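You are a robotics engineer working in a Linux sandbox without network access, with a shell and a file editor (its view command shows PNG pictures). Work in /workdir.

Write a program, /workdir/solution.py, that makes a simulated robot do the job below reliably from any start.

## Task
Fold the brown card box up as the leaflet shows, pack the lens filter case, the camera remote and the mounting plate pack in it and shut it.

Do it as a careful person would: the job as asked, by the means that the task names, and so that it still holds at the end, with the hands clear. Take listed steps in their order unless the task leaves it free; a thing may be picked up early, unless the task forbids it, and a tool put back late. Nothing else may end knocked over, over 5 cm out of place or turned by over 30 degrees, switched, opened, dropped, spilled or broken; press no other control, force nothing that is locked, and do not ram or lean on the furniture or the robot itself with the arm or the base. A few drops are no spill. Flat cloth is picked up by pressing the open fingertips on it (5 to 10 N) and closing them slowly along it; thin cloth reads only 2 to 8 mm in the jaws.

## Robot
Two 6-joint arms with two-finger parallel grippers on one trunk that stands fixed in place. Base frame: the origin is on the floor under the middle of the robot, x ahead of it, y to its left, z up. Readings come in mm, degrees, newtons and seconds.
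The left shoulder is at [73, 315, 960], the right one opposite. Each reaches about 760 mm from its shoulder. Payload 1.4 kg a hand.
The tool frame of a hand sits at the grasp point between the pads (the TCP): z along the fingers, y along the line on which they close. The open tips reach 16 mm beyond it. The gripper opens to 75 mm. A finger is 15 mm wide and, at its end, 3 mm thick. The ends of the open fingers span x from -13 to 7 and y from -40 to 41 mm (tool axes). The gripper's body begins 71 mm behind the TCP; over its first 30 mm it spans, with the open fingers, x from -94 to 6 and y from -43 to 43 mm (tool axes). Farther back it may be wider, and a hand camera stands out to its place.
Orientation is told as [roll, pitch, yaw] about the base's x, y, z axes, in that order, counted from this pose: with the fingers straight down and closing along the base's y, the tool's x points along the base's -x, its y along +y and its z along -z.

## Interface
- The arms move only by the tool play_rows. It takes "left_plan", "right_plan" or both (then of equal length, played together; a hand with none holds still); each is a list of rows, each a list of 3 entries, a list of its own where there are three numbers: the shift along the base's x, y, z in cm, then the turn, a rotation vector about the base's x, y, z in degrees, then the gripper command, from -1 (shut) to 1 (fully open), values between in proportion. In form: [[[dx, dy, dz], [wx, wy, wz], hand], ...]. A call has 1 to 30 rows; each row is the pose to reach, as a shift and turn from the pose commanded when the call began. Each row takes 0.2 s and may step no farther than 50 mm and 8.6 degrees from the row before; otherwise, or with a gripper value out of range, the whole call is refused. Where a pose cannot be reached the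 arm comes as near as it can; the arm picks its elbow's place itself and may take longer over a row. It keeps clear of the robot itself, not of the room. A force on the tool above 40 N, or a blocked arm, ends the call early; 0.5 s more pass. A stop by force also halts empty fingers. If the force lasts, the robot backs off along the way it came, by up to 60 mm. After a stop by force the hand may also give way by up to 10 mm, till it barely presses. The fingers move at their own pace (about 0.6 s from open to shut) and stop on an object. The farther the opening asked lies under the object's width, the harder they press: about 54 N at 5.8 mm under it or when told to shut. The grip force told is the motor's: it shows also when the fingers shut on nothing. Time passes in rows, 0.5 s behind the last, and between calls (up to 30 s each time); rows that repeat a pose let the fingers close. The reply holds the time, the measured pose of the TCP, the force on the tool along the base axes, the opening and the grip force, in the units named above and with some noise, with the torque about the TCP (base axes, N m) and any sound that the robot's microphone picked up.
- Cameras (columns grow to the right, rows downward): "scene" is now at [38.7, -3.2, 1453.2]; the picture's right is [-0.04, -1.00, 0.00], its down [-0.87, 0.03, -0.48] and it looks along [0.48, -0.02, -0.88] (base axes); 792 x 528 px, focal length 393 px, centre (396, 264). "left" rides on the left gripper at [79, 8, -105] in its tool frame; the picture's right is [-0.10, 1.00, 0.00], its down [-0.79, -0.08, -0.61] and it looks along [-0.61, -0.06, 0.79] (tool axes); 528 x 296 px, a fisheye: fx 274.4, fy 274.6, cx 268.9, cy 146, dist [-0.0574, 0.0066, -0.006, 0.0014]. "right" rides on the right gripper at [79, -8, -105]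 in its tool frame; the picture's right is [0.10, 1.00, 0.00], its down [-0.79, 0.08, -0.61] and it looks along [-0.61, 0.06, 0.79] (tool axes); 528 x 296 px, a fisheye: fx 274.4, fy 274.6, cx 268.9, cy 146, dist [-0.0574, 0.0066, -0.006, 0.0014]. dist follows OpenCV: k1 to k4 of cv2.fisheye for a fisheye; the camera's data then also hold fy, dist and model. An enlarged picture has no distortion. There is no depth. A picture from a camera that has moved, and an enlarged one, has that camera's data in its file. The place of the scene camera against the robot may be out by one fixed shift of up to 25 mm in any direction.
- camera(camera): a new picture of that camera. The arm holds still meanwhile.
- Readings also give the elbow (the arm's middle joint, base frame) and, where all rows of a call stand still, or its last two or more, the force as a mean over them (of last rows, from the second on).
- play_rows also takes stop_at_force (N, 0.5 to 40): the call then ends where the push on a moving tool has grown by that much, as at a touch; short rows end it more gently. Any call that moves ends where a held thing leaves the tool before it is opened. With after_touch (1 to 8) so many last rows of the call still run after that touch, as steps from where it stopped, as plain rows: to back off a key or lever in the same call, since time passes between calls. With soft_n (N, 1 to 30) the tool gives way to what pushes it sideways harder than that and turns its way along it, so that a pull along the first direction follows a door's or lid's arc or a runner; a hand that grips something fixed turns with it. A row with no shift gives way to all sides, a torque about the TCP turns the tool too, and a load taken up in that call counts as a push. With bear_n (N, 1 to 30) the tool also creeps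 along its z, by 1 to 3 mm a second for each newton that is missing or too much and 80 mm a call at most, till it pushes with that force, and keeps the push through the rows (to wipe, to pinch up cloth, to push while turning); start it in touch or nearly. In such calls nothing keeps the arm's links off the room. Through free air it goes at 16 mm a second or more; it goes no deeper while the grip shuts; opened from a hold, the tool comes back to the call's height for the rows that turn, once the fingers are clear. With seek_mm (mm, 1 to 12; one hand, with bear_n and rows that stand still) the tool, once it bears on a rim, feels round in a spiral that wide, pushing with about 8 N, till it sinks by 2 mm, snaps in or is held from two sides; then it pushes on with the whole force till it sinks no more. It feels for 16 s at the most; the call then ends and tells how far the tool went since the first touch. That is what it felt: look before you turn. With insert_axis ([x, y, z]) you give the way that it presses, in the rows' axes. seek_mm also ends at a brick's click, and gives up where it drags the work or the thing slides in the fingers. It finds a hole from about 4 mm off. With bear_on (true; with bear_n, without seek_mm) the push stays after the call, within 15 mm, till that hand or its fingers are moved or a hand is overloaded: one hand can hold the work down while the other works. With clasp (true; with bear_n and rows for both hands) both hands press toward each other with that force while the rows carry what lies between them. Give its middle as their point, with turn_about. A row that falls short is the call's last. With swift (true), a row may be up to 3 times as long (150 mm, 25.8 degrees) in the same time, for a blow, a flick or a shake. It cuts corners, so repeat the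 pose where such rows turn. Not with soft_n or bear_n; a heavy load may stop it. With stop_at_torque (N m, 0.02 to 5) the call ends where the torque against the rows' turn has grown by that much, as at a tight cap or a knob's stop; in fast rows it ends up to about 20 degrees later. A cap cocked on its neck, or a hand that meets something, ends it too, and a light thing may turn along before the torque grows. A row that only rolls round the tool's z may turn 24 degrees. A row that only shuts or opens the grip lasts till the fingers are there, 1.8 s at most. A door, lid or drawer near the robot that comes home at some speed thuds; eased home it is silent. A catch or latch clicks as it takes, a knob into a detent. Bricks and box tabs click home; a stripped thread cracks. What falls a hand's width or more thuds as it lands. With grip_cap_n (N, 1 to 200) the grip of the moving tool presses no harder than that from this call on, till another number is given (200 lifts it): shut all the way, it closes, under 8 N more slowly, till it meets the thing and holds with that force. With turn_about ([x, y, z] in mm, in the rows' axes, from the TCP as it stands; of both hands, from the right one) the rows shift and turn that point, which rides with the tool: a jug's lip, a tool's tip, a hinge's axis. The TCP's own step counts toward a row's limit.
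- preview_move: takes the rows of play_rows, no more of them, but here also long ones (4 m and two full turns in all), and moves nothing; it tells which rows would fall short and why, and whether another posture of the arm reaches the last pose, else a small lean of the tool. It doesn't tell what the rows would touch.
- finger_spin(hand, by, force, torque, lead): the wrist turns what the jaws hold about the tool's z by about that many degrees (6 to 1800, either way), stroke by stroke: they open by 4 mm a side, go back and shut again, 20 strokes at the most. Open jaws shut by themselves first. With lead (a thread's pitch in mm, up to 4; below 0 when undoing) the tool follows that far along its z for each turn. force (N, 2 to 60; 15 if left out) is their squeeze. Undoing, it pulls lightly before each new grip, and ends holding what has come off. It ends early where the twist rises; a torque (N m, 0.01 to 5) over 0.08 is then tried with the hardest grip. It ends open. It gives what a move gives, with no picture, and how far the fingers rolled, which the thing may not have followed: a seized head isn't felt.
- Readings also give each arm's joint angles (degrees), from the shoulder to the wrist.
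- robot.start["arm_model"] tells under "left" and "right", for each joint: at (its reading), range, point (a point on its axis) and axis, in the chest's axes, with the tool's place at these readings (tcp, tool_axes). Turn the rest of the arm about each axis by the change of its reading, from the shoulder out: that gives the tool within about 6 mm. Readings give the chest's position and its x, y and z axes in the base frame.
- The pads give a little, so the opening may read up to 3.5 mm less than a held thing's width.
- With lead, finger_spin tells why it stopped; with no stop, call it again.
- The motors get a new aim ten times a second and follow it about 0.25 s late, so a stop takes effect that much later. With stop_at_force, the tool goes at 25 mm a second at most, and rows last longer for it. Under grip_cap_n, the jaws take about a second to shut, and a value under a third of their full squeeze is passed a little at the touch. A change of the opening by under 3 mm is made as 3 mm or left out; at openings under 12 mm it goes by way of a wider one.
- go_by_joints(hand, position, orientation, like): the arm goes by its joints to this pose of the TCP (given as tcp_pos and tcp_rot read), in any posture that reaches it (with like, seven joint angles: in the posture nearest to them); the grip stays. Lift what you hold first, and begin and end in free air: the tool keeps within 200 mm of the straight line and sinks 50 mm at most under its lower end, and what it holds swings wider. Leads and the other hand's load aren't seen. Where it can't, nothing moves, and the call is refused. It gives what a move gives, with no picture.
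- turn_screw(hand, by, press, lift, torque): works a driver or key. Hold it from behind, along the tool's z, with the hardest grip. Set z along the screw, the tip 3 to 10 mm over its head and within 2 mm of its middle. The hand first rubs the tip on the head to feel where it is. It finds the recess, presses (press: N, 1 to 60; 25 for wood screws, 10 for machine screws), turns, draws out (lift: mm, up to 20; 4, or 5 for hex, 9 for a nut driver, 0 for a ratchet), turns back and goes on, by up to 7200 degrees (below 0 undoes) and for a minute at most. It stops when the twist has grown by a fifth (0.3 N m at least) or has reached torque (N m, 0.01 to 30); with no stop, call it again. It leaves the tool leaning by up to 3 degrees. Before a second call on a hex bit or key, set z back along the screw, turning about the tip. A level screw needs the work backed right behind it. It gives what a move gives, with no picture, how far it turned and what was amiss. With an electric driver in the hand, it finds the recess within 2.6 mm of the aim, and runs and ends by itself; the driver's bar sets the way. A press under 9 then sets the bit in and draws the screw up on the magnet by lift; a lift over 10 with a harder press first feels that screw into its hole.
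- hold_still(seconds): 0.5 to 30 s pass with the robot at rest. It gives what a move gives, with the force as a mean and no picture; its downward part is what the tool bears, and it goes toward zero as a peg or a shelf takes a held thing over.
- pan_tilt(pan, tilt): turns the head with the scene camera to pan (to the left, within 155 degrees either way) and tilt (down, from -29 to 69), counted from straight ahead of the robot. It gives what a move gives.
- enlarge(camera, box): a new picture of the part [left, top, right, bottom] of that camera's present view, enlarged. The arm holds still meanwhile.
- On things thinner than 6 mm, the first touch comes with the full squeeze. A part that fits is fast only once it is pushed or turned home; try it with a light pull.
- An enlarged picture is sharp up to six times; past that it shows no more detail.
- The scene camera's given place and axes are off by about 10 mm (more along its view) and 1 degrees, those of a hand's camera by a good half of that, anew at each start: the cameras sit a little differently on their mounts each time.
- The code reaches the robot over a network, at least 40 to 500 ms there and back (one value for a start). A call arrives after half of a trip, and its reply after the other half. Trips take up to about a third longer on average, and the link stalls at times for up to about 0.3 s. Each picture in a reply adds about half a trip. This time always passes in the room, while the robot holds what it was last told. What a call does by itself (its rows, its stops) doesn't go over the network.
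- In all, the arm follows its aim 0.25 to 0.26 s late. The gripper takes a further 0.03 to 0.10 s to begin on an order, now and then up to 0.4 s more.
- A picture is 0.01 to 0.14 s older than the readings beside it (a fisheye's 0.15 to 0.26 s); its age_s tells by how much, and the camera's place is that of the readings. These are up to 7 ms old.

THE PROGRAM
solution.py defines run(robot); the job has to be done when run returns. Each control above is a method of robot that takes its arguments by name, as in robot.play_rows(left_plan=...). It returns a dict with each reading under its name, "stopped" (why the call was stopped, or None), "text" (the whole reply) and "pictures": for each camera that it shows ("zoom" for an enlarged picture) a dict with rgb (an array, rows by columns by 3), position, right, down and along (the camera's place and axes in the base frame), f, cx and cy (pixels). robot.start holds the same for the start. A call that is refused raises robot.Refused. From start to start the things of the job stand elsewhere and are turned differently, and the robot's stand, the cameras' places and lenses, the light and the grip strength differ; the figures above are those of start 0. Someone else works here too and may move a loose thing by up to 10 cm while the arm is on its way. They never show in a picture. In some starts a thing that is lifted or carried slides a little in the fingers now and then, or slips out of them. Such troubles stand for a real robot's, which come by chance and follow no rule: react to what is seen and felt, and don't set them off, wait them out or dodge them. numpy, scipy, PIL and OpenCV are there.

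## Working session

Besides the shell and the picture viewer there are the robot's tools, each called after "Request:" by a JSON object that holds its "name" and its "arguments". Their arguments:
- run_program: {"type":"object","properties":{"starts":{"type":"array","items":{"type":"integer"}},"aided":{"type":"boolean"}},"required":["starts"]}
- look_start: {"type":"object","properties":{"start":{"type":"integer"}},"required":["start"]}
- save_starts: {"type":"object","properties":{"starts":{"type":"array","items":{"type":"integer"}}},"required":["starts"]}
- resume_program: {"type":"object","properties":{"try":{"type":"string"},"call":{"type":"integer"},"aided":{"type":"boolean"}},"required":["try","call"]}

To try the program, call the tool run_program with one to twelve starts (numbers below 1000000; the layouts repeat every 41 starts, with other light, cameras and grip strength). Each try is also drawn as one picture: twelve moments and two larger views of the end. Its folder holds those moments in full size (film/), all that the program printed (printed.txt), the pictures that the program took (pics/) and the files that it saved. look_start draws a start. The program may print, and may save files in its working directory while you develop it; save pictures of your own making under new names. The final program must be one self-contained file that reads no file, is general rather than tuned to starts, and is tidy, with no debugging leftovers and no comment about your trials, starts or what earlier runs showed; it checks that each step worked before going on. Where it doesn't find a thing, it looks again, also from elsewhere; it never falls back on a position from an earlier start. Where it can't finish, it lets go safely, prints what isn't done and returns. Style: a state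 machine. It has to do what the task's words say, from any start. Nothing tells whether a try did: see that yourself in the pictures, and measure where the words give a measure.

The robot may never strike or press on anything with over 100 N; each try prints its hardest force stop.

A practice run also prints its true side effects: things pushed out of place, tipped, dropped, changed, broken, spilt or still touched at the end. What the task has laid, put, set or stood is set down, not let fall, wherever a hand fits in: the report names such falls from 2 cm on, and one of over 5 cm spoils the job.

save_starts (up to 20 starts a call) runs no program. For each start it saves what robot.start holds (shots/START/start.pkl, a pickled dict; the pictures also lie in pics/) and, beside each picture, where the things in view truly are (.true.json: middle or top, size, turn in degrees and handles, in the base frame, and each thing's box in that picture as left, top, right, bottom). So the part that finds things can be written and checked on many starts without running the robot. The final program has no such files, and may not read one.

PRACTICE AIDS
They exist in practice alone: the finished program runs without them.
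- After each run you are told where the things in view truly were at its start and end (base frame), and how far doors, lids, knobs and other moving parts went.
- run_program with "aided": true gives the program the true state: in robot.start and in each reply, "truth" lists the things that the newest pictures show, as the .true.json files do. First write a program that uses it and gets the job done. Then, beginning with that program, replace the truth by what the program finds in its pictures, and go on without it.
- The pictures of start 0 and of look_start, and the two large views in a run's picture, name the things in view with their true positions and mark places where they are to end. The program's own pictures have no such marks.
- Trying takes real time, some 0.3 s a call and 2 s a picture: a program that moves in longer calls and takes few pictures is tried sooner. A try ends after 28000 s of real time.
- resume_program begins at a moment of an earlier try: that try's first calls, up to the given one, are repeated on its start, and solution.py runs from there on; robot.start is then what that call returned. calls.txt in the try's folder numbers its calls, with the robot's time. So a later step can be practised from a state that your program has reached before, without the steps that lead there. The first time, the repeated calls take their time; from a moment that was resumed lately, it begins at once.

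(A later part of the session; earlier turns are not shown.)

Request:
{"name": "run_program", "arguments": {"starts": [0,3,5,6,8,18,26,38], "aided": true}}

```text
start 0: the program ran to its end; ended at 239 s after 176 calls; force stops 2, the hardest at 40 N; side effects: none; picture: runs/068_start0/film.png
truly, at the start (base frame, mm): brown card box middle [519.0, 156.0, 741.0], turned -172.0 degrees; lens filter case middle [445.0, 439.0, 748.0], turned -167.0 degrees; brown card box inside top [519.0, 154.0, 743.0], turned -172.0 degrees; camera remote middle [647.0, 448.0, 748.0], turned 176.0 degrees; mounting plate pack middle [424.0, -384.0, 748.0], turned 142.0 degrees; brown card box right back ear middle [416.0, 22.0, 741.0], turned to 0.0 degrees (shut 90.0, open 0.0); brown card box right side middle [399.0, 139.0, 741.0], turned to -0.0 degrees (shut 90.0, open 0.0); brown card box right lid wing middle [444.0, -98.0, 741.0], turned to 0.0 degrees (shut 90.0, open 0.0); brown card box back wall middle [536.0, 36.0, 741.0], turned to -0.0 degrees (shut 90.0, open 0.0); brown card box right front ear middle [382.0, 255.0, 741.0], turned to -0.0 degrees (shut 90.0, open 0.0); brown card box lid middle [552.0, -79.0, 741.0], turned to 0.0 degrees (shut 90.0, open 0.0); brown card box lid flap middle [568.0, -189.0, 741.0], turned to 0.0 degrees (shut 90.0, open 0.0); brown card box inner wall middle [492.0, 341.0, 741.0], turned to -0.0 degrees (shut 90.0, open 0.0); brown card box front wall middle [501.0, 276.0, 741.0], turned to -0.0 degrees (shut 90.0, open 0.0); brown card box wall top middle [497.0, 309.0, 741.0], turned to -0.0 degrees (shut 90.0, open 0.0); brown card box left back ear middle [655.0, 57.0, 741.0], turned to 0.0 degrees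 (shut 90.0, open 0.0)
truly, at the end (base frame, mm): brown card box middle [517.0, 142.0, 741.0], turned -170.0 degrees; lens filter case middle [445.0, 439.0, 748.0], turned -167.0 degrees; brown card box inside top [517.0, 140.0, 743.0], turned -170.0 degrees; camera remote middle [647.0, 448.0, 748.0], turned 176.0 degrees; mounting plate pack middle [424.0, -384.0, 748.0], turned 142.0 degrees; brown card box right front ear middle [382.0, 238.0, 758.0], turned to -1.4 degrees (shut 90.0, open 0.0); brown card box inner wall middle [484.0, 326.0, 742.0], turned to 0.0 degrees (shut 90.0, open 0.0); brown card box wall top middle [490.0, 294.0, 742.0], turned to 0.1 degrees (shut 90.0, open 0.0); brown card box front wall middle [496.0, 262.0, 742.0], turned to 0.0 degrees (shut 90.0, open 0.0)
truly, parts that move: brown card box right back ear turns from 90 (shut) to 0 (open) degrees: 0 at the start, 0 to 0 on the way, 0 at the end; brown card box right side turns from 90 (shut) to 0 (open) degrees: -0 at the start, -0 to 72.6 on the way, 36.1 at the end; brown card box right lid wing turns from 90 (shut) to 0 (open) degrees: 0 at the start, 0 to 0.4 on the way, 0.4 at the end; brown card box back wall turns from 90 (shut) to 0 (open) degrees: -0 at the start, -0.1 to 0.4 on the way, 0 at the end; brown card box right front ear turns from 90 (shut) to 0 (open) degrees: -0 at the start, -10.5 to -0 on the way, -1.4 at the end; brown card box lid turns from 90 (shut) to 0 (open) degrees: 0 at the start, 0 to 0 on the way, 0 at the end; brown card box lid flap turns from 90 (shut) to 0 (open) degrees: 0 at the start, 0 to 0 on the way, 0 at the end; brown card box inner wall turns from 90 (shut) to 0 (open) degrees: -0 at the start, -0 to -0 on the way, 0 at the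 end
Stopped: the near panel does not stay up. Not done: fold the sides up; turn the ears in; roll the front wall in; fold the lid's wings and flap; raise the back wall; pack the things; shut the box.

start 3: the program ran to its end; ended at 334 s after 256 calls; force stops 2, the hardest at 40 N; side effects: none; picture: runs/068_start3/film.png
truly, at the start (base frame, mm): brown card box middle [505.0, -41.0, 741.0], turned 163.0 degrees; lens filter case middle [337.0, 188.0, 748.0], turned 79.0 degrees; brown card box inside top [504.0, -43.0, 743.0], turned 163.0 degrees; camera remote middle [696.0, 305.0, 748.0], turned -19.0 degrees; mounting plate pack middle [542.0, -445.0, 748.0], turned 100.0 degrees; brown card box right front ear middle [423.0, 106.0, 741.0], turned to -0.0 degrees (shut 90.0, open 0.0); brown card box right side middle [389.0, -6.0, 741.0], turned to -0.0 degrees (shut 90.0, open 0.0); brown card box right back ear middle [355.0, -119.0, 741.0], turned to 0.0 degrees (shut 90.0, open 0.0); brown card box right lid wing middle [330.0, -241.0, 741.0], turned to 0.0 degrees (shut 90.0, open 0.0); brown card box lid middle [437.0, -268.0, 741.0], turned to 0.0 degrees (shut 90.0, open 0.0); brown card box back wall middle [470.0, -157.0, 741.0], turned to -0.0 degrees (shut 90.0, open 0.0); brown card box front wall middle [540.0, 75.0, 741.0], turned to -0.0 degrees (shut 90.0, open 0.0); brown card box wall top middle [549.0, 107.0, 741.0], turned to -0.0 degrees (shut 90.0, open 0.0); brown card box inner wall middle [558.0, 138.0, 741.0], turned to -0.0 degrees (shut 90.0, open 0.0); brown card box lid flap middle [405.0, -375.0, 741.0], turned to 0.0 degrees (shut 90.0, open 0.0); brown card box left lid wing middle [541.0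, -304.0, 741.0], turned to 0.0 degrees (shut 90.0, open 0.0)
truly, at the end (base frame, mm): brown card box middle [448.0, 137.0, 741.0], turned -168.0 degrees; lens filter case middle [351.0, 449.0, 748.0], turned 80.0 degrees; brown card box inside top [448.0, 135.0, 743.0], turned -168.0 degrees; camera remote middle [696.0, 305.0, 748.0], turned -19.0 degrees; mounting plate pack middle [542.0, -445.0, 748.0], turned 100.0 degrees; brown card box inner wall middle [409.0, 319.0, 742.0], turned to 0.1 degrees (shut 90.0, open 0.0); brown card box right front ear middle [309.0, 228.0, 757.0], turned to 0.0 degrees (shut 90.0, open 0.0); brown card box wall top middle [416.0, 288.0, 742.0], turned to 0.1 degrees (shut 90.0, open 0.0); brown card box front wall middle [423.0, 256.0, 742.0], turned to 0.1 degrees (shut 90.0, open 0.0); brown card box left front ear middle [542.0, 277.0, 742.0], turned to 0.0 degrees (shut 90.0, open 0.0)
truly, parts that move: brown card box right front ear turns from 90 (shut) to 0 (open) degrees: -0 at the start, -0 to 0.1 on the way, 0 at the end; brown card box right side turns from 90 (shut) to 0 (open) degrees: -0 at the start, -0 to 63.8 on the way, 30.7 at the end; brown card box right back ear turns from 90 (shut) to 0 (open) degrees: 0 at the start, 0 to 0 on the way, 0 at the end; brown card box right lid wing turns from 90 (shut) to 0 (open) degrees: 0 at the start, 0 to 0.3 on the way, 0.3 at the end; brown card box lid turns from 90 (shut) to 0 (open) degrees: 0 at the start, -0.1 to 0.1 on the way, -0.1 at the end; brown card box back wall turns from 90 (shut) to 0 (open) degrees: -0 at the start, -0.1 to 0.1 on the way, 0 at the end; brown card box front wall turns from 90 (shut) to 0 (open) degrees: -0 at the start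, -0 to 0.1 on the way, 0.1 at the end; brown card box wall top turns from 90 (shut) to 0 (open) degrees: -0 at the start, -0 to 0.2 on the way, 0.1 at the end
Stopped: the near panel does not stay up. Not done: fold the sides up; turn the ears in; roll the front wall in; fold the lid's wings and flap; raise the back wall; pack the things; shut the box.

start 5: the program ran to its end; ended at 415 s after 327 calls; force stops 0; side effects: none; picture: runs/068_start5/film.png
truly, at the start (base frame, mm): brown card box middle [410.0, 126.0, 741.0], turned 149.0 degrees; lens filter case middle [436.0, 457.0, 748.0], turned -75.0 degrees; brown card box inside top [409.0, 124.0, 743.0], turned 149.0 degrees; camera remote middle [343.0, 431.0, 748.0], turned -5.0 degrees; mounting plate pack middle [397.0, -493.0, 748.0], turned 132.0 degrees; brown card box lid middle [289.0, -78.0, 741.0], turned to 0.0 degrees (shut 90.0, open 0.0); brown card box right lid wing middle [193.0, -26.0, 741.0], turned to 0.0 degrees (shut 90.0, open 0.0); brown card box back wall middle [348.0, 21.0, 741.0], turned to -0.0 degrees (shut 90.0, open 0.0); brown card box right back ear middle [246.0, 86.0, 741.0], turned to 0.0 degrees (shut 90.0, open 0.0); brown card box left lid wing middle [382.0, -138.0, 741.0], turned to 0.0 degrees (shut 90.0, open 0.0); brown card box lid flap middle [233.0, -174.0, 741.0], turned to 0.0 degrees (shut 90.0, open 0.0); brown card box left back ear middle [454.0, -37.0, 741.0], turned to 0.0 degrees (shut 90.0, open 0.0); brown card box right side middle [306.0, 188.0, 741.0], turned to 0.0 degrees (shut 90.0, open 0.0); brown card box right front ear middle [366.0, 289.0, 741.0], turned to -0.0 degrees (shut 90.0, open 0.0); brown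 card box left side middle [514.0, 64.0, 741.0], turned to -0.0 degrees (shut 90.0, open 0.0); brown card box front wall middle [472.0, 230.0, 741.0], turned to -0.0 degrees (shut 90.0, open 0.0)
truly, at the end (base frame, mm): brown card box middle [377.0, 150.0, 741.0], turned -168.0 degrees; lens filter case middle [436.0, 457.0, 748.0], turned -75.0 degrees; brown card box inside top [377.0, 148.0, 743.0], turned -168.0 degrees; camera remote middle [343.0, 431.0, 748.0], turned -5.0 degrees; mounting plate pack middle [397.0, -493.0, 748.0], turned 132.0 degrees; brown card box inner wall middle [340.0, 332.0, 742.0], turned to -0.0 degrees (shut 90.0, open 0.0); brown card box right front ear middle [257.0, 245.0, 770.0], turned to -1.0 degrees (shut 90.0, open 0.0); brown card box wall top middle [346.0, 301.0, 742.0], turned to 0.1 degrees (shut 90.0, open 0.0); brown card box front wall middle [353.0, 268.0, 741.0], turned to -0.0 degrees (shut 90.0, open 0.0); brown card box left front ear middle [466.0, 288.0, 759.0], turned to 0.1 degrees (shut 90.0, open 0.0); brown card box right side middle [281.0, 130.0, 770.0], turned to 77.5 degrees (shut 90.0, open 0.0); brown card box lid flap middle [447.0, -192.0, 742.0], turned to 0.4 degrees (shut 90.0, open 0.0)
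truly, parts that move: brown card box lid turns from 90 (shut) to 0 (open) degrees: 0 at the start, -0.1 to 0 on the way, -0 at the end; brown card box right lid wing turns from 90 (shut) to 0 (open) degrees: 0 at the start, 0 to 0.3 on the way, 0.3 at the end; brown card box back wall turns from 90 (shut) to 0 (open) degrees: -0 at the start, -0.1 to 0.3 on the way, 0 at the end; brown card box right back ear turns from 90 (shut) to 0 (open) degrees: 0 at the start, -2.6 to 0 on the way, -1.1 at the end; brown card box left lid wing turns from 90 (shut) to 0 (open) degrees: 0 at the start, 0 to 0.6 on the way, 0.5 at the end; brown card box lid flap turns from 90 (shut) to 0 (open) degrees: 0 at the start, 0 to 0.5 on the way, 0.4 at the end; brown card box left back ear turns from 90 (shut) to 0 (open) degrees: 0 at the start, 0 to 0.6 on the way, 0.4 at the end; brown card box right side turns from 90 (shut) to 0 (open) degrees: 0 at the start, 0 to 136.3 on the way, 77.5 at the end
Stopped: the far panel does not stay up. Not done: fold the sides up; turn the ears in; roll the front wall in; fold the lid's wings and flap; raise the back wall; pack the things; shut the box.

start 6: the program ran to its end; ended at 743 s after 492 calls; force stops 0; side effects: none; picture: runs/068_start6/film.png
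truly, at the start (base frame, mm): brown card box middle [336.0, 125.0, 741.0], turned 177.0 degrees; lens filter case middle [558.0, 462.0, 748.0], turned -160.0 degrees; brown card box inside top [336.0, 124.0, 743.0], turned 177.0 degrees; camera remote middle [575.0, 281.0, 748.0], turned -9.0 degrees; mounting plate pack middle [239.0, -440.0, 748.0], turned 27.0 degrees; brown card box back wall middle [330.0, 4.0, 741.0], turned to -0.0 degrees (shut 90.0, open 0.0); brown card box lid middle [324.0, -112.0, 741.0], turned to 0.0 degrees (shut 90.0, open 0.0); brown card box right lid wing middle [213.0, -110.0, 741.0], turned to 0.0 degrees (shut 90.0, open 0.0); brown card box right back ear middle [209.0, 14.0, 741.0], turned to 0.0 degrees (shut 90.0, open 0.0); brown card box wall top middle [344.0, 279.0, 741.0], turned to -0.0 degrees (shut 90.0, open 0.0); brown card box inner wall middle [345.0, 312.0, 741.0], turned to -0.0 degrees (shut 90.0, open 0.0); brown card box front wall middle [342.0, 246.0, 741.0], turned to -0.0 degrees (shut 90.0, open 0.0); brown card box right front ear middle [221.0, 249.0, 741.0], turned to -0.0 degrees (shut 90.0, open 0.0); brown card box left lid wing middle [433.0, -121.0, 741.0], turned to 0.0 degrees (shut 90.0, open 0.0); brown card box lid flap middle [318.0, -223.0, 741.0], turned to 0.0 degrees (shut 90.0, open 0.0); brown card box left back ear middle [451.0, 2.0, 741.0], turned to 0.0 degrees (shut 90.0, open 0.0)
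truly, at the end (base frame, mm): brown card box middle [377.0, 146.0, 741.0], turned -174.0 degrees; lens filter case middle [558.0, 462.0, 748.0], turned -160.0 degrees; brown card box inside top [377.0, 145.0, 743.0], turned -174.0 degrees; camera remote middle [575.0, 281.0, 748.0], turned -9.0 degrees; mounting plate pack middle [239.0, -440.0, 748.0], turned 27.0 degrees; brown card box inner wall middle [358.0, 332.0, 742.0], turned to -0.0 degrees (shut 90.0, open 0.0); brown card box wall top middle [361.0, 300.0, 742.0], turned to 0.2 degrees (shut 90.0, open 0.0); brown card box right front ear middle [245.0, 251.0, 742.0], turned to 0.0 degrees (shut 90.0, open 0.0); brown card box front wall middle [365.0, 267.0, 742.0], turned to 0.0 degrees (shut 90.0, open 0.0); brown card box left front ear middle [481.0, 276.0, 757.0], turned to -0.0 degrees (shut 90.0, open 0.0); brown card box lid flap middle [413.0, -200.0, 742.0], turned to 0.3 degrees (shut 90.0, open 0.0); brown card box right side middle [257.0, 134.0, 742.0], turned to 0.1 degrees (shut 90.0, open 0.0)
truly, parts that move: brown card box back wall turns from 90 (shut) to 0 (open) degrees: -0 at the start, -0.1 to 0.2 on the way, 0 at the end; brown card box lid turns from 90 (shut) to 0 (open) degrees: 0 at the start, 0 to 0.1 on the way, 0 at the end; brown card box right lid wing turns from 90 (shut) to 0 (open) degrees: 0 at the start, 0 to 0.3 on the way, 0.3 at the end; brown card box right back ear turns from 90 (shut) to 0 (open) degrees: 0 at the start, 0 to 0.3 on the way, 0.3 at the end; brown card box wall top turns from 90 (shut) to 0 (open) degrees: -0 at the start, -0 to 0.3 on the way, 0.2 at the end; brown card box inner wall turns from 90 (shut) to 0 (open) degrees: -0 at the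 start, -0 to -0 on the way, -0 at the end; brown card box front wall turns from 90 (shut) to 0 (open) degrees: -0 at the start, -0 to 0.1 on the way, 0 at the end; brown card box right front ear turns from 90 (shut) to 0 (open) degrees: -0 at the start, -0 to -0 on the way, 0 at the end
Stopped: the far panel does not stay up. Not done: fold the sides up; turn the ears in; roll the front wall in; fold the lid's wings and flap; raise the back wall; pack the things; shut the box.

start 8: the program ran to its end; ended at 942 s after 612 calls; force stops 0; side effects: none; picture: runs/068_start8/film.png
truly, at the start (base frame, mm): brown card box middle [361.0, -64.0, 741.0], turned 15.0 degrees; lens filter case middle [334.0, 415.0, 748.0], turned -42.0 degrees; brown card box inside top [361.0, -63.0, 743.0], turned 15.0 degrees; camera remote middle [454.0, 312.0, 748.0], turned 98.0 degrees; mounting plate pack middle [373.0, -547.0, 748.0], turned -151.0 degrees; brown card box lid middle [301.0, 165.0, 741.0], turned to 0.0 degrees (shut 90.0, open 0.0); brown card box right lid wing middle [406.0, 197.0, 741.0], turned to 0.0 degrees (shut 90.0, open 0.0); brown card box left side middle [244.0, -95.0, 741.0], turned to 0.0 degrees (shut 90.0, open 0.0); brown card box front wall middle [392.0, -182.0, 741.0], turned to -0.0 degrees (shut 90.0, open 0.0); brown card box lid flap middle [272.0, 273.0, 741.0], turned to 0.0 degrees (shut 90.0, open 0.0); brown card box left front ear middle [274.0, -209.0, 741.0], turned to -0.0 degrees (shut 90.0, open 0.0); brown card box back wall middle [330.0, 53.0, 741.0], turned to -0.0 degrees (shut 90.0, open 0.0); brown card box wall top middle [401.0, -213.0, 741.0], turned to -0.0 degrees (shut 90.0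, open 0.0); brown card box right back ear middle [448.0, 80.0, 741.0], turned to 0.0 degrees (shut 90.0, open 0.0); brown card box left back ear middle [214.0, 19.0, 741.0], turned to 0.0 degrees (shut 90.0, open 0.0); brown card box left lid wing middle [193.0, 141.0, 741.0], turned to 0.0 degrees (shut 90.0, open 0.0)
truly, at the end (base frame, mm): brown card box middle [380.0, -144.0, 742.0], turned -6.0 degrees; lens filter case middle [334.0, 415.0, 748.0], turned -42.0 degrees; brown card box inside top [380.0, -142.0, 743.0], turned -6.0 degrees; camera remote middle [440.0, 415.0, 748.0], turned 93.0 degrees; mounting plate pack middle [373.0, -547.0, 748.0], turned -151.0 degrees; brown card box inner wall middle [361.0, -330.0, 742.0], turned to 0.0 degrees (shut 90.0, open 0.0); brown card box wall top middle [364.0, -297.0, 742.0], turned to 0.3 degrees (shut 90.0, open 0.0); brown card box left front ear middle [248.0, -249.0, 742.0], turned to 0.1 degrees (shut 90.0, open 0.0); brown card box front wall middle [368.0, -265.0, 742.0], turned to 0.0 degrees (shut 90.0, open 0.0); brown card box right front ear middle [484.0, -273.0, 756.0], turned to 0.1 degrees (shut 90.0, open 0.0); brown card box lid flap middle [416.0, 203.0, 742.0], turned to 0.4 degrees (shut 90.0, open 0.0); brown card box left side middle [260.0, -131.0, 742.0], turned to 0.1 degrees (shut 90.0, open 0.0)
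truly, parts that move: brown card box lid turns from 90 (shut) to 0 (open) degrees: 0 at the start, -0.1 to 0.1 on the way, 0 at the end; brown card box right lid wing turns from 90 (shut) to 0 (open) degrees: 0 at the start, 0 to 0.3 on the way, 0.3 at the end; brown card box left side turns from 90 (shut) to 0 (open) degrees: 0 at the start, 0 to 0.1 on the way, 0.1 at the end; brown card box front wall turns from 90 (shut) to 0 (open) degrees: -0 at the start, -0.1 to 0.2 on the way, 0 at the end; brown card box lid flap turns from 90 (shut) to 0 (open) degrees: 0 at the start, 0 to 0.6 on the way, 0.4 at the end; brown card box left front ear turns from 90 (shut) to 0 (open) degrees: -0 at the start, -0 to 0.2 on the way, 0.1 at the end; brown card box back wall turns from 90 (shut) to 0 (open) degrees: -0 at the start, -0.1 to 0.1 on the way, -0 at the end; brown card box wall top turns from 90 (shut) to 0 (open) degrees: -0 at the start, -0 to 0.7 on the way, 0.3 at the end
Stopped: the far panel does not stay up. Not done: fold the sides up; turn the ears in; roll the front wall in; fold the lid's wings and flap; raise the back wall; pack the things; shut the box.

start 18: the program ran to its end; ended at 356 s after 277 calls; force stops 0; side effects: none; picture: runs/068_start18/film.png
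truly, at the start (base frame, mm): brown card box middle [487.0, 263.0, 741.0], turned 147.0 degrees; lens filter case middle [418.0, 542.0, 748.0], turned 72.0 degrees; brown card box inside top [486.0, 261.0, 743.0], turned 147.0 degrees; camera remote middle [732.0, 446.0, 748.0], turned -5.0 degrees; mounting plate pack middle [562.0, -412.0, 748.0], turned -55.0 degrees; brown card box right back ear middle [321.0, 230.0, 741.0], turned to 0.0 degrees (shut 90.0, open 0.0); brown card box right side middle [385.0, 329.0, 741.0], turned to 0.0 degrees (shut 90.0, open 0.0); brown card box lid flap middle [297.0, -30.0, 741.0], turned to 0.0 degrees (shut 90.0, open 0.0); brown card box lid middle [358.0, 64.0, 741.0], turned to -0.0 degrees (shut 90.0, open 0.0); brown card box back wall middle [421.0, 161.0, 741.0], turned to -0.0 degrees (shut 90.0, open 0.0); brown card box right front ear middle [449.0, 427.0, 741.0], turned to -0.0 degrees (shut 90.0, open 0.0); brown card box right lid wing middle [263.0, 120.0, 741.0], turned to 0.0 degrees (shut 90.0, open 0.0); brown card box left lid wing middle [448.0, 1.0, 741.0], turned to 0.0 degrees (shut 90.0, open 0.0); brown card box front wall middle [553.0, 365.0, 741.0], turned to -0.0 degrees (shut 90.0, open 0.0); brown card box wall top middle [571.0, 392.0, 741.0], turned to -0.0 degrees (shut 90.0, open 0.0); brown card box left back ear middle [524.0, 98.0, 741.0], turned to 0.0 degrees (shut 90.0, open 0.0)
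truly, at the end (base frame, mm): brown card box middle [379.0, 146.0, 742.0], turned -167.0 degrees; lens filter case middle [418.0, 542.0, 748.0], turned 72.0 degrees; brown card box inside top [379.0, 145.0, 743.0], turned -167.0 degrees; camera remote middle [732.0, 446.0, 748.0], turned -5.0 degrees; mounting plate pack middle [562.0, -412.0, 748.0], turned -55.0 degrees; brown card box inner wall middle [338.0, 328.0, 742.0], turned to -0.0 degrees (shut 90.0, open 0.0); brown card box wall top middle [346.0, 297.0, 742.0], turned to 0.0 degrees (shut 90.0, open 0.0); brown card box right front ear middle [257.0, 240.0, 770.0], turned to -1.1 degrees (shut 90.0, open 0.0); brown card box front wall middle [353.0, 265.0, 742.0], turned to 0.0 degrees (shut 90.0, open 0.0); brown card box left front ear middle [466.0, 286.0, 759.0], turned to 0.5 degrees (shut 90.0, open 0.0); brown card box right side middle [283.0, 125.0, 770.0], turned to 77.2 degrees (shut 90.0, open 0.0); brown card box lid flap middle [455.0, -194.0, 742.0], turned to 0.2 degrees (shut 90.0, open 0.0); brown card box right lid wing middle [324.0, -113.0, 742.0], turned to 0.1 degrees (shut 90.0, open 0.0)
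truly, parts that move: brown card box right back ear turns from 90 (shut) to 0 (open) degrees: 0 at the start, -1.5 to 0.1 on the way, -1.2 at the end; brown card box right side turns from 90 (shut) to 0 (open) degrees: 0 at the start, 0 to 135.5 on the way, 77.2 at the end; brown card box lid flap turns from 90 (shut) to 0 (open) degrees: 0 at the start, 0 to 0.2 on the way, 0.2 at the end; brown card box lid turns from 90 (shut) to 0 (open) degrees: -0 at the start, -0 to -0 on the way, -0 at the end; brown card box back wall turns from 90 (shut) to 0 (open) degrees: -0 at the start, -0.4 to 0.1 on the way, -0 at the end; brown card box right front ear turns from 90 (shut) to 0 (open) degrees: -0 at the start, -1.5 to 0.2 on the way, -1.1 at the end; brown card box right lid wing turns from 90 (shut) to 0 (open) degrees: 0 at the start, 0 to 0.1 on the way, 0.1 at the end; brown card box left lid wing turns from 90 (shut) to 0 (open) degrees: 0 at the start, 0 to 0.6 on the way, 0.5 at the end
Stopped: the far panel does not stay up. Not done: fold the sides up; turn the ears in; roll the front wall in; fold the lid's wings and flap; raise the back wall; pack the things; shut the box.

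start 26: the program ran to its end; ended at 516 s after 336 calls; force stops 0; side effects: none; picture: runs/068_start26/film.png
truly, at the start (base frame, mm): brown card box middle [365.0, 184.0, 741.0], turned -164.0 degrees; lens filter case middle [243.0, 448.0, 748.0], turned -118.0 degrees; brown card box inside top [366.0, 183.0, 743.0], turned -164.0 degrees; camera remote middle [365.0, 482.0, 748.0], turned -29.0 degrees; mounting plate pack middle [226.0, -187.0, 748.0], turned 41.0 degrees; brown card box right back ear middle [282.0, 37.0, 741.0], turned to 0.0 degrees (shut 90.0, open 0.0); brown card box inner wall middle [313.0, 363.0, 741.0], turned to -0.0 degrees (shut 90.0, open 0.0); brown card box wall top middle [322.0, 332.0, 741.0], turned to -0.0 degrees (shut 90.0, open 0.0); brown card box front wall middle [331.0, 301.0, 741.0], turned to -0.0 degrees (shut 90.0, open 0.0); brown card box right lid wing middle [327.0, -78.0, 741.0], turned to 0.0 degrees (shut 90.0, open 0.0); brown card box right side middle [249.0, 150.0, 741.0], turned to -0.0 degrees (shut 90.0, open 0.0); brown card box back wall middle [399.0, 68.0, 741.0], turned to -0.0 degrees (shut 90.0, open 0.0); brown card box left front ear middle [448.0, 331.0, 741.0], turned to -0.0 degrees (shut 90.0, open 0.0); brown card box lid middle [432.0, -44.0, 741.0], turned to 0.0 degrees (shut 90.0, open 0.0); brown card box right front ear middle [216.0, 263.0, 741.0], turned to -0.0 degrees (shut 90.0, open 0.0); brown card box left side middle [481.0, 218.0, 741.0], turned to 0.0 degrees (shut 90.0, open 0.0)
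truly, at the end (base frame, mm): brown card box middle [373.0, 149.0, 742.0], turned -168.0 degrees; lens filter case middle [243.0, 448.0, 748.0], turned -118.0 degrees; brown card box inside top [373.0, 148.0, 743.0], turned -168.0 degrees; camera remote middle [365.0, 482.0, 748.0], turned -29.0 degrees; mounting plate pack middle [226.0, -187.0, 748.0], turned 41.0 degrees; brown card box inner wall middle [333.0, 332.0, 742.0], turned to -0.1 degrees (shut 90.0, open 0.0); brown card box wall top middle [340.0, 300.0, 742.0], turned to 0.1 degrees (shut 90.0, open 0.0); brown card box front wall middle [347.0, 268.0, 741.0], turned to -0.0 degrees (shut 90.0, open 0.0); brown card box right front ear middle [230.0, 239.0, 742.0], turned to 0.1 degrees (shut 90.0, open 0.0); brown card box left front ear middle [461.0, 289.0, 758.0], turned to 0.0 degrees (shut 90.0, open 0.0); brown card box lid flap middle [447.0, -191.0, 742.0], turned to 0.1 degrees (shut 90.0, open 0.0); brown card box right side middle [254.0, 124.0, 742.0], turned to 0.0 degrees (shut 90.0, open 0.0)
truly, parts that move: brown card box right back ear turns from 90 (shut) to 0 (open) degrees: 0 at the start, 0 to 0.4 on the way, 0.4 at the end; brown card box inner wall turns from 90 (shut) to 0 (open) degrees: -0 at the start, -0.1 to -0 on the way, -0.1 at the end; brown card box wall top turns from 90 (shut) to 0 (open) degrees: -0 at the start, -0 to 0.3 on the way, 0.1 at the end; brown card box front wall turns from 90 (shut) to 0 (open) degrees: -0 at the start, -0 to 0.2 on the way, -0 at the end; brown card box right lid wing turns from 90 (shut) to 0 (open) degrees: 0 at the start, 0 to 0.1 on the way, 0.1 at the end; brown card box right side turns from 90 (shut) to 0 (open) degrees: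 -0 at the start, -0 to -0 on the way, 0 at the end; brown card box back wall turns from 90 (shut) to 0 (open) degrees: -0 at the start, -0.1 to 0.1 on the way, -0 at the end; brown card box left front ear turns from 90 (shut) to 0 (open) degrees: -0 at the start, -0 to 0.1 on the way, 0 at the end
Stopped: the far panel does not stay up. Not done: fold the sides up; turn the ears in; roll the front wall in; fold the lid's wings and flap; raise the back wall; pack the things; shut the box.

start 38: the program ran to its end; ended at 342 s after 253 calls; force stops 0; side effects: none; picture: runs/068_start38/film.png
truly, at the start (base frame, mm): brown card box middle [532.0, 36.0, 741.0], turned -173.0 degrees; lens filter case middle [445.0, 319.0, 748.0], turned 93.0 degrees; brown card box inside top [533.0, 34.0, 743.0], turned -173.0 degrees; camera remote middle [541.0, 370.0, 748.0], turned 108.0 degrees; mounting plate pack middle [547.0, -438.0, 748.0], turned 13.0 degrees; brown card box right front ear middle [398.0, 138.0, 741.0], turned to -0.0 degrees (shut 90.0, open 0.0); brown card box right back ear middle [427.0, -96.0, 741.0], turned to 0.0 degrees (shut 90.0, open 0.0); brown card box right lid wing middle [453.0, -217.0, 741.0], turned to 0.0 degrees (shut 90.0, open 0.0); brown card box right side middle [412.0, 21.0, 741.0], turned to -0.0 degrees (shut 90.0, open 0.0); brown card box inner wall middle [509.0, 221.0, 741.0], turned to -0.0 degrees (shut 90.0, open 0.0); brown card box wall top middle [513.0, 189.0, 741.0], turned to -0.0 degrees (shut 90.0, open 0.0); brown card box front wall middle [517.0, 156.0, 741.0], turned to -0.0 degrees (shut 90.0, open 0.0); brown card box back wall middle [548.0, -84.0, 741.0], turned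 to -0.0 degrees (shut 90.0, open 0.0); brown card box lid middle [562.0, -199.0, 741.0], turned to 0.0 degrees (shut 90.0, open 0.0); brown card box left front ear middle [638.0, 168.0, 741.0], turned to -0.0 degrees (shut 90.0, open 0.0); brown card box lid flap middle [576.0, -310.0, 741.0], turned to 0.0 degrees (shut 90.0, open 0.0)
truly, at the end (base frame, mm): brown card box middle [549.0, 126.0, 742.0], turned -170.0 degrees; lens filter case middle [426.0, 445.0, 748.0], turned 92.0 degrees; brown card box inside top [549.0, 124.0, 743.0], turned -170.0 degrees; camera remote middle [532.0, 461.0, 748.0], turned 108.0 degrees; mounting plate pack middle [547.0, -438.0, 748.0], turned 13.0 degrees; brown card box right front ear middle [412.0, 221.0, 755.0], turned to 0.2 degrees (shut 90.0, open 0.0); brown card box inner wall middle [515.0, 310.0, 742.0], turned to 0.1 degrees (shut 90.0, open 0.0); brown card box wall top middle [521.0, 278.0, 742.0], turned to -0.1 degrees (shut 90.0, open 0.0); brown card box front wall middle [527.0, 245.0, 742.0], turned to 0.0 degrees (shut 90.0, open 0.0)
truly, parts that move: brown card box right front ear turns from 90 (shut) to 0 (open) degrees: -0 at the start, -0 to 0.3 on the way, 0.2 at the end; brown card box right back ear turns from 90 (shut) to 0 (open) degrees: 0 at the start, 0 to 0.1 on the way, 0.1 at the end; brown card box right lid wing turns from 90 (shut) to 0 (open) degrees: 0 at the start, 0 to 0.3 on the way, 0.3 at the end; brown card box right side turns from 90 (shut) to 0 (open) degrees: -0 at the start, -0 to 71.6 on the way, 27.2 at the end; brown card box inner wall turns from 90 (shut) to 0 (open) degrees: -0 at the start, -0 to 0.2 on the way, 0.1 at the end; brown card box wall top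 turns from 90 (shut) to 0 (open) degrees: -0 at the start, -0.2 to 0.3 on the way, -0.1 at the end; brown card box front wall turns from 90 (shut) to 0 (open) degrees: -0 at the start, -0 to 0.4 on the way, 0 at the end; brown card box back wall turns from 90 (shut) to 0 (open) degrees: -0 at the start, -0.1 to 0.1 on the way, -0 at the end
Stopped: the near panel does not stay up. Not done: fold the sides up; turn the ears in; roll the front wall in; fold the lid's wings and flap; raise the back wall; pack the things; shut the box.
```

```bash
cd /workdir; ls; ls runs | tail -12; for s in 0 5 6; do echo "=== $s"; cat runs/068_start$s/log.txt | cut -c1-220 | head -70; done
```

```text
__pycache__
dev
pics
runs
shots
solution.py
src
start0
tools
view
064_start14
065_start14
066_start14
067_start14
068_start0
068_start18
068_start26
068_start3
068_start38
068_start5
068_start6
068_start8
=== 0
survey (519,156,8)  edge 343.1
tips [np.float64(-3.766421327146759), np.float64(1.261819852135659)]
tips [np.float64(-2.527709724103829), np.float64(0.4991964222048182)]
    24 (518,156,8) 
    lens filter case [445, 439, 0, 0]
    camera remote [647, 448, 0, 0]
    mounting plate pack [424, -384, 0, 0]
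25 drag (518,156,8) (525,140,10)
    35 (523,151,9) 
35 pry near left 343.1 [28 -1 -30 c16]
    50 (524,146,9)  ?near
50 pry near left 343.1 [55 -1 -30 c16]
    67 (526,146,9)  ?near
67 pry near left 343.1 [28 -1 -30 c16]
    83 (527,144,8)  ?near
83 pry near left 343.1 [28 -1 -30 c16]
    100 (526,139,8)  ?near
100 pry near left 343.1 [28 -1 -30 c16]
    115 (522,133,9)  ?near
  ! 128 go pry stopped in row 2 (left hand): the force on the tool passed its limit at 40 N (the readings are from after the stop)
115 pry near left 343.1 [28 -1 -30 c17]
    130 (522,139,7)  ?near
130 pry near left 343.1 [28 -1 -30 c16]
    145 (519,135,8)  ?near
  ! 158 go pry stopped in row 2 (left hand): the force on the tool passed its limit at 40 N (the readings are from after the stop)
145 pry near left 343.1 [28 -1 -30 c16]
    160 (519,141,8)  ?near
  ! 169 go pry stopped in row 2 (left hand): the held thing left the tool
160 pry near left 343.1 [28 -1 -30 c16]
    176 (517,142,10)  ?near
end 176
=== 5
survey (410,126,-31)  edge 132.2
  ! 10 touch survey right hand out of reach, row 2 (row 2: the arm would meet the robot's body; short by 20.0 mm and 0.0 degrees)
  ! 11 touch survey right hand out of reach, row 1 (row 1: the arm would meet the robot's body; short by 6.0 mm and 0.0 degrees)
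tips [np.float64(12.091033398717968), np.float64(34.42845887032183)]
tips [np.float64(1.6112003003463542), np.float64(-0.6565551826673754)]
    24 (410,126,-31) 
    lens filter case [436, 457, 0, 0]
    camera remote [343, 431, 0, 0]
    mounting plate pack [397, -493, 0, 0]
25 drag (410,126,-31) (395,140,10)
    35 (400,135,-8) 
35 drag (400,135,-8) (395,140,10)
    45 (400,138,-1) 
45 drag (400,138,-1) (395,140,10)
    55 (400,139,2) 
55 drag (400,139,2) (395,140,10)
    65 (402,140,3) 
65 drag (402,140,3) (395,140,10)
    75 (402,140,3) 
75 pry near left 132.2 [0 1 10 c11]
    89 (404,140,3) n=9
89 drag (404,140,3) (395,140,10)
    99 (403,141,4) 
99 drag (403,141,4) (395,140,10)
    109 (403,141,4) 
109 drag (403,141,4) (395,140,10)
    119 (402,141,5) 
119 drag (402,141,5) (395,140,10)
    129 (402,141,5) 
129 drag (402,141,5) (395,140,10)
    139 (401,141,5) 
139 pry near left 132.2 [0 1 10 c11]
    156 (400,141,5) n=15
156 fold_over near left (390,140,10) -> True [55 -1 -20 c15]
    167 (398,137,10) n=80
167 carry (370,140,10) [-35 -1 10 c12]
    175 (380,142,10) n=78
175 pry far left 132.2 [-55 -1 -10 c20]
    193 (373,141,11)  ?far
193 pry far left 132.2 [-55 -1 -10 c19]
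    211 (371,141,12)  ?far
211 pry far left 132.2 [-55 -1 -10 c18]
    228 (373,143,12)  ?far
228 pry far left 132.2 [-55 -1 -10 c19]
    245 (374,144,12)  ?far
245 pry far left 132.2 [-55 -1 -10 c19]
    262 (373,145,12)  ?far
262 pry far left 132.2 [-55 -1 -10 c19]
    281 (372,146,12)  ?far
281 pry far left 132.2 [-55 -1 -10 c19]
    296 (375,148,11)  ?far
  ! 309 go pry stopped in row 3 (left hand): the held thing left the tool
296 pry far left 132.2 [-55 -1 -10 c19]
    313 (375,148,12)  ?far
313 pry far left 132.2 [-55 -1 -10 c19]
    327 (377,150,12)  ?far
end 327
=== 6
survey (336,125,-3)  edge 169.9
tips [np.float64(3.9173655188538987), np.float64(3.5111496712878534)]
tips [np.float64(3.8538072785488566), np.float64(3.8170004917376446)]
    24 (336,125,-3) 
    lens filter case [558, 462, 0, 0]
    camera remote [575, 281, 0, 0]
    mounting plate pack [239, -440, 0, 0]
25 drag (336,125,-3) (370,140,10)
    35 (353,132,1) 
35 drag (353,132,1) (370,140,10)
    45 (357,134,3) 
45 drag (357,134,3) (370,140,10)
    55 (360,135,3) 
55 drag (360,135,3) (370,140,10)
    65 (360,135,3) 
65 drag (360,135,3) (370,140,10)
    75 (363,137,4) 
75 pry far left 169.9 [-55 -1 -10 c20]
    93 (359,137,5)  ?far
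93 drag (359,137,5) (370,140,10)
    103 (360,137,5) 
103 drag (360,137,5) (370,140,10)
    113 (361,137,5) 
113 drag (361,137,5) (370,140,10)
    123 (362,138,6) 
123 drag (362,138,6) (370,140,10)
    133 (363,138,6) 
133 drag (363,138,6) (370,140,10)
    143 (364,139,6) 
143 pry far left 169.9 [-55 -1 -10 c20]
    161 (361,138,6)  ?far
161 drag (361,138,6) (370,140,10)
    171 (362,138,7) 
171 pry far left 169.9 [-55 -1 -10 c19]
    188 (363,139,7)  ?far
188 pry far left 169.9 [-55 -1 -10 c19]
    207 (364,140,6)  ?far
207 drag (364,140,6) (370,140,10)
    217 (364,140,7) 
217 pry far left 169.9 [-55 -1 -10 c19]
    233 (369,142,6)  ?far
233 drag (369,142,6) (370,140,10)
    243 (369,142,6) 
243 drag (369,142,6) (370,140,10)
    253 (370,142,6) 
253 drag (370,142,6) (370,140,10)
    263 (370,142,6) 
263 drag (370,142,6) (370,140,10)
    273 (370,142,6) 
273 drag (370,142,6) (370,140,10)
    283 (370,142,6) 
283 pry far left 169.9 [-55 -1 -10 c20]
    299 (373,144,6)  ?far
299 drag (373,144,6) (370,140,10)
    309 (373,144,6) 
309 drag (373,144,6) (370,140,10)
    319 (373,144,6) 
319 drag (373,144,6) (370,140,10)
    329 (374,144,6) 
329 drag (374,144,6) (370,140,10)
    339 (374,144,6) 
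339 drag (374,144,6) (370,140,10)
    349 (373,144,6) 
349 pry far left 169.9 [-55 -1 -10 c21]
    364 (377,145,6)  ?far
364 drag (377,145,6) (370,140,10)
    374 (376,145,6) 
374 drag (376,145,6) (370,140,10)
    384 (376,145,6) 
384 drag (376,145,6) (370,140,10)
```

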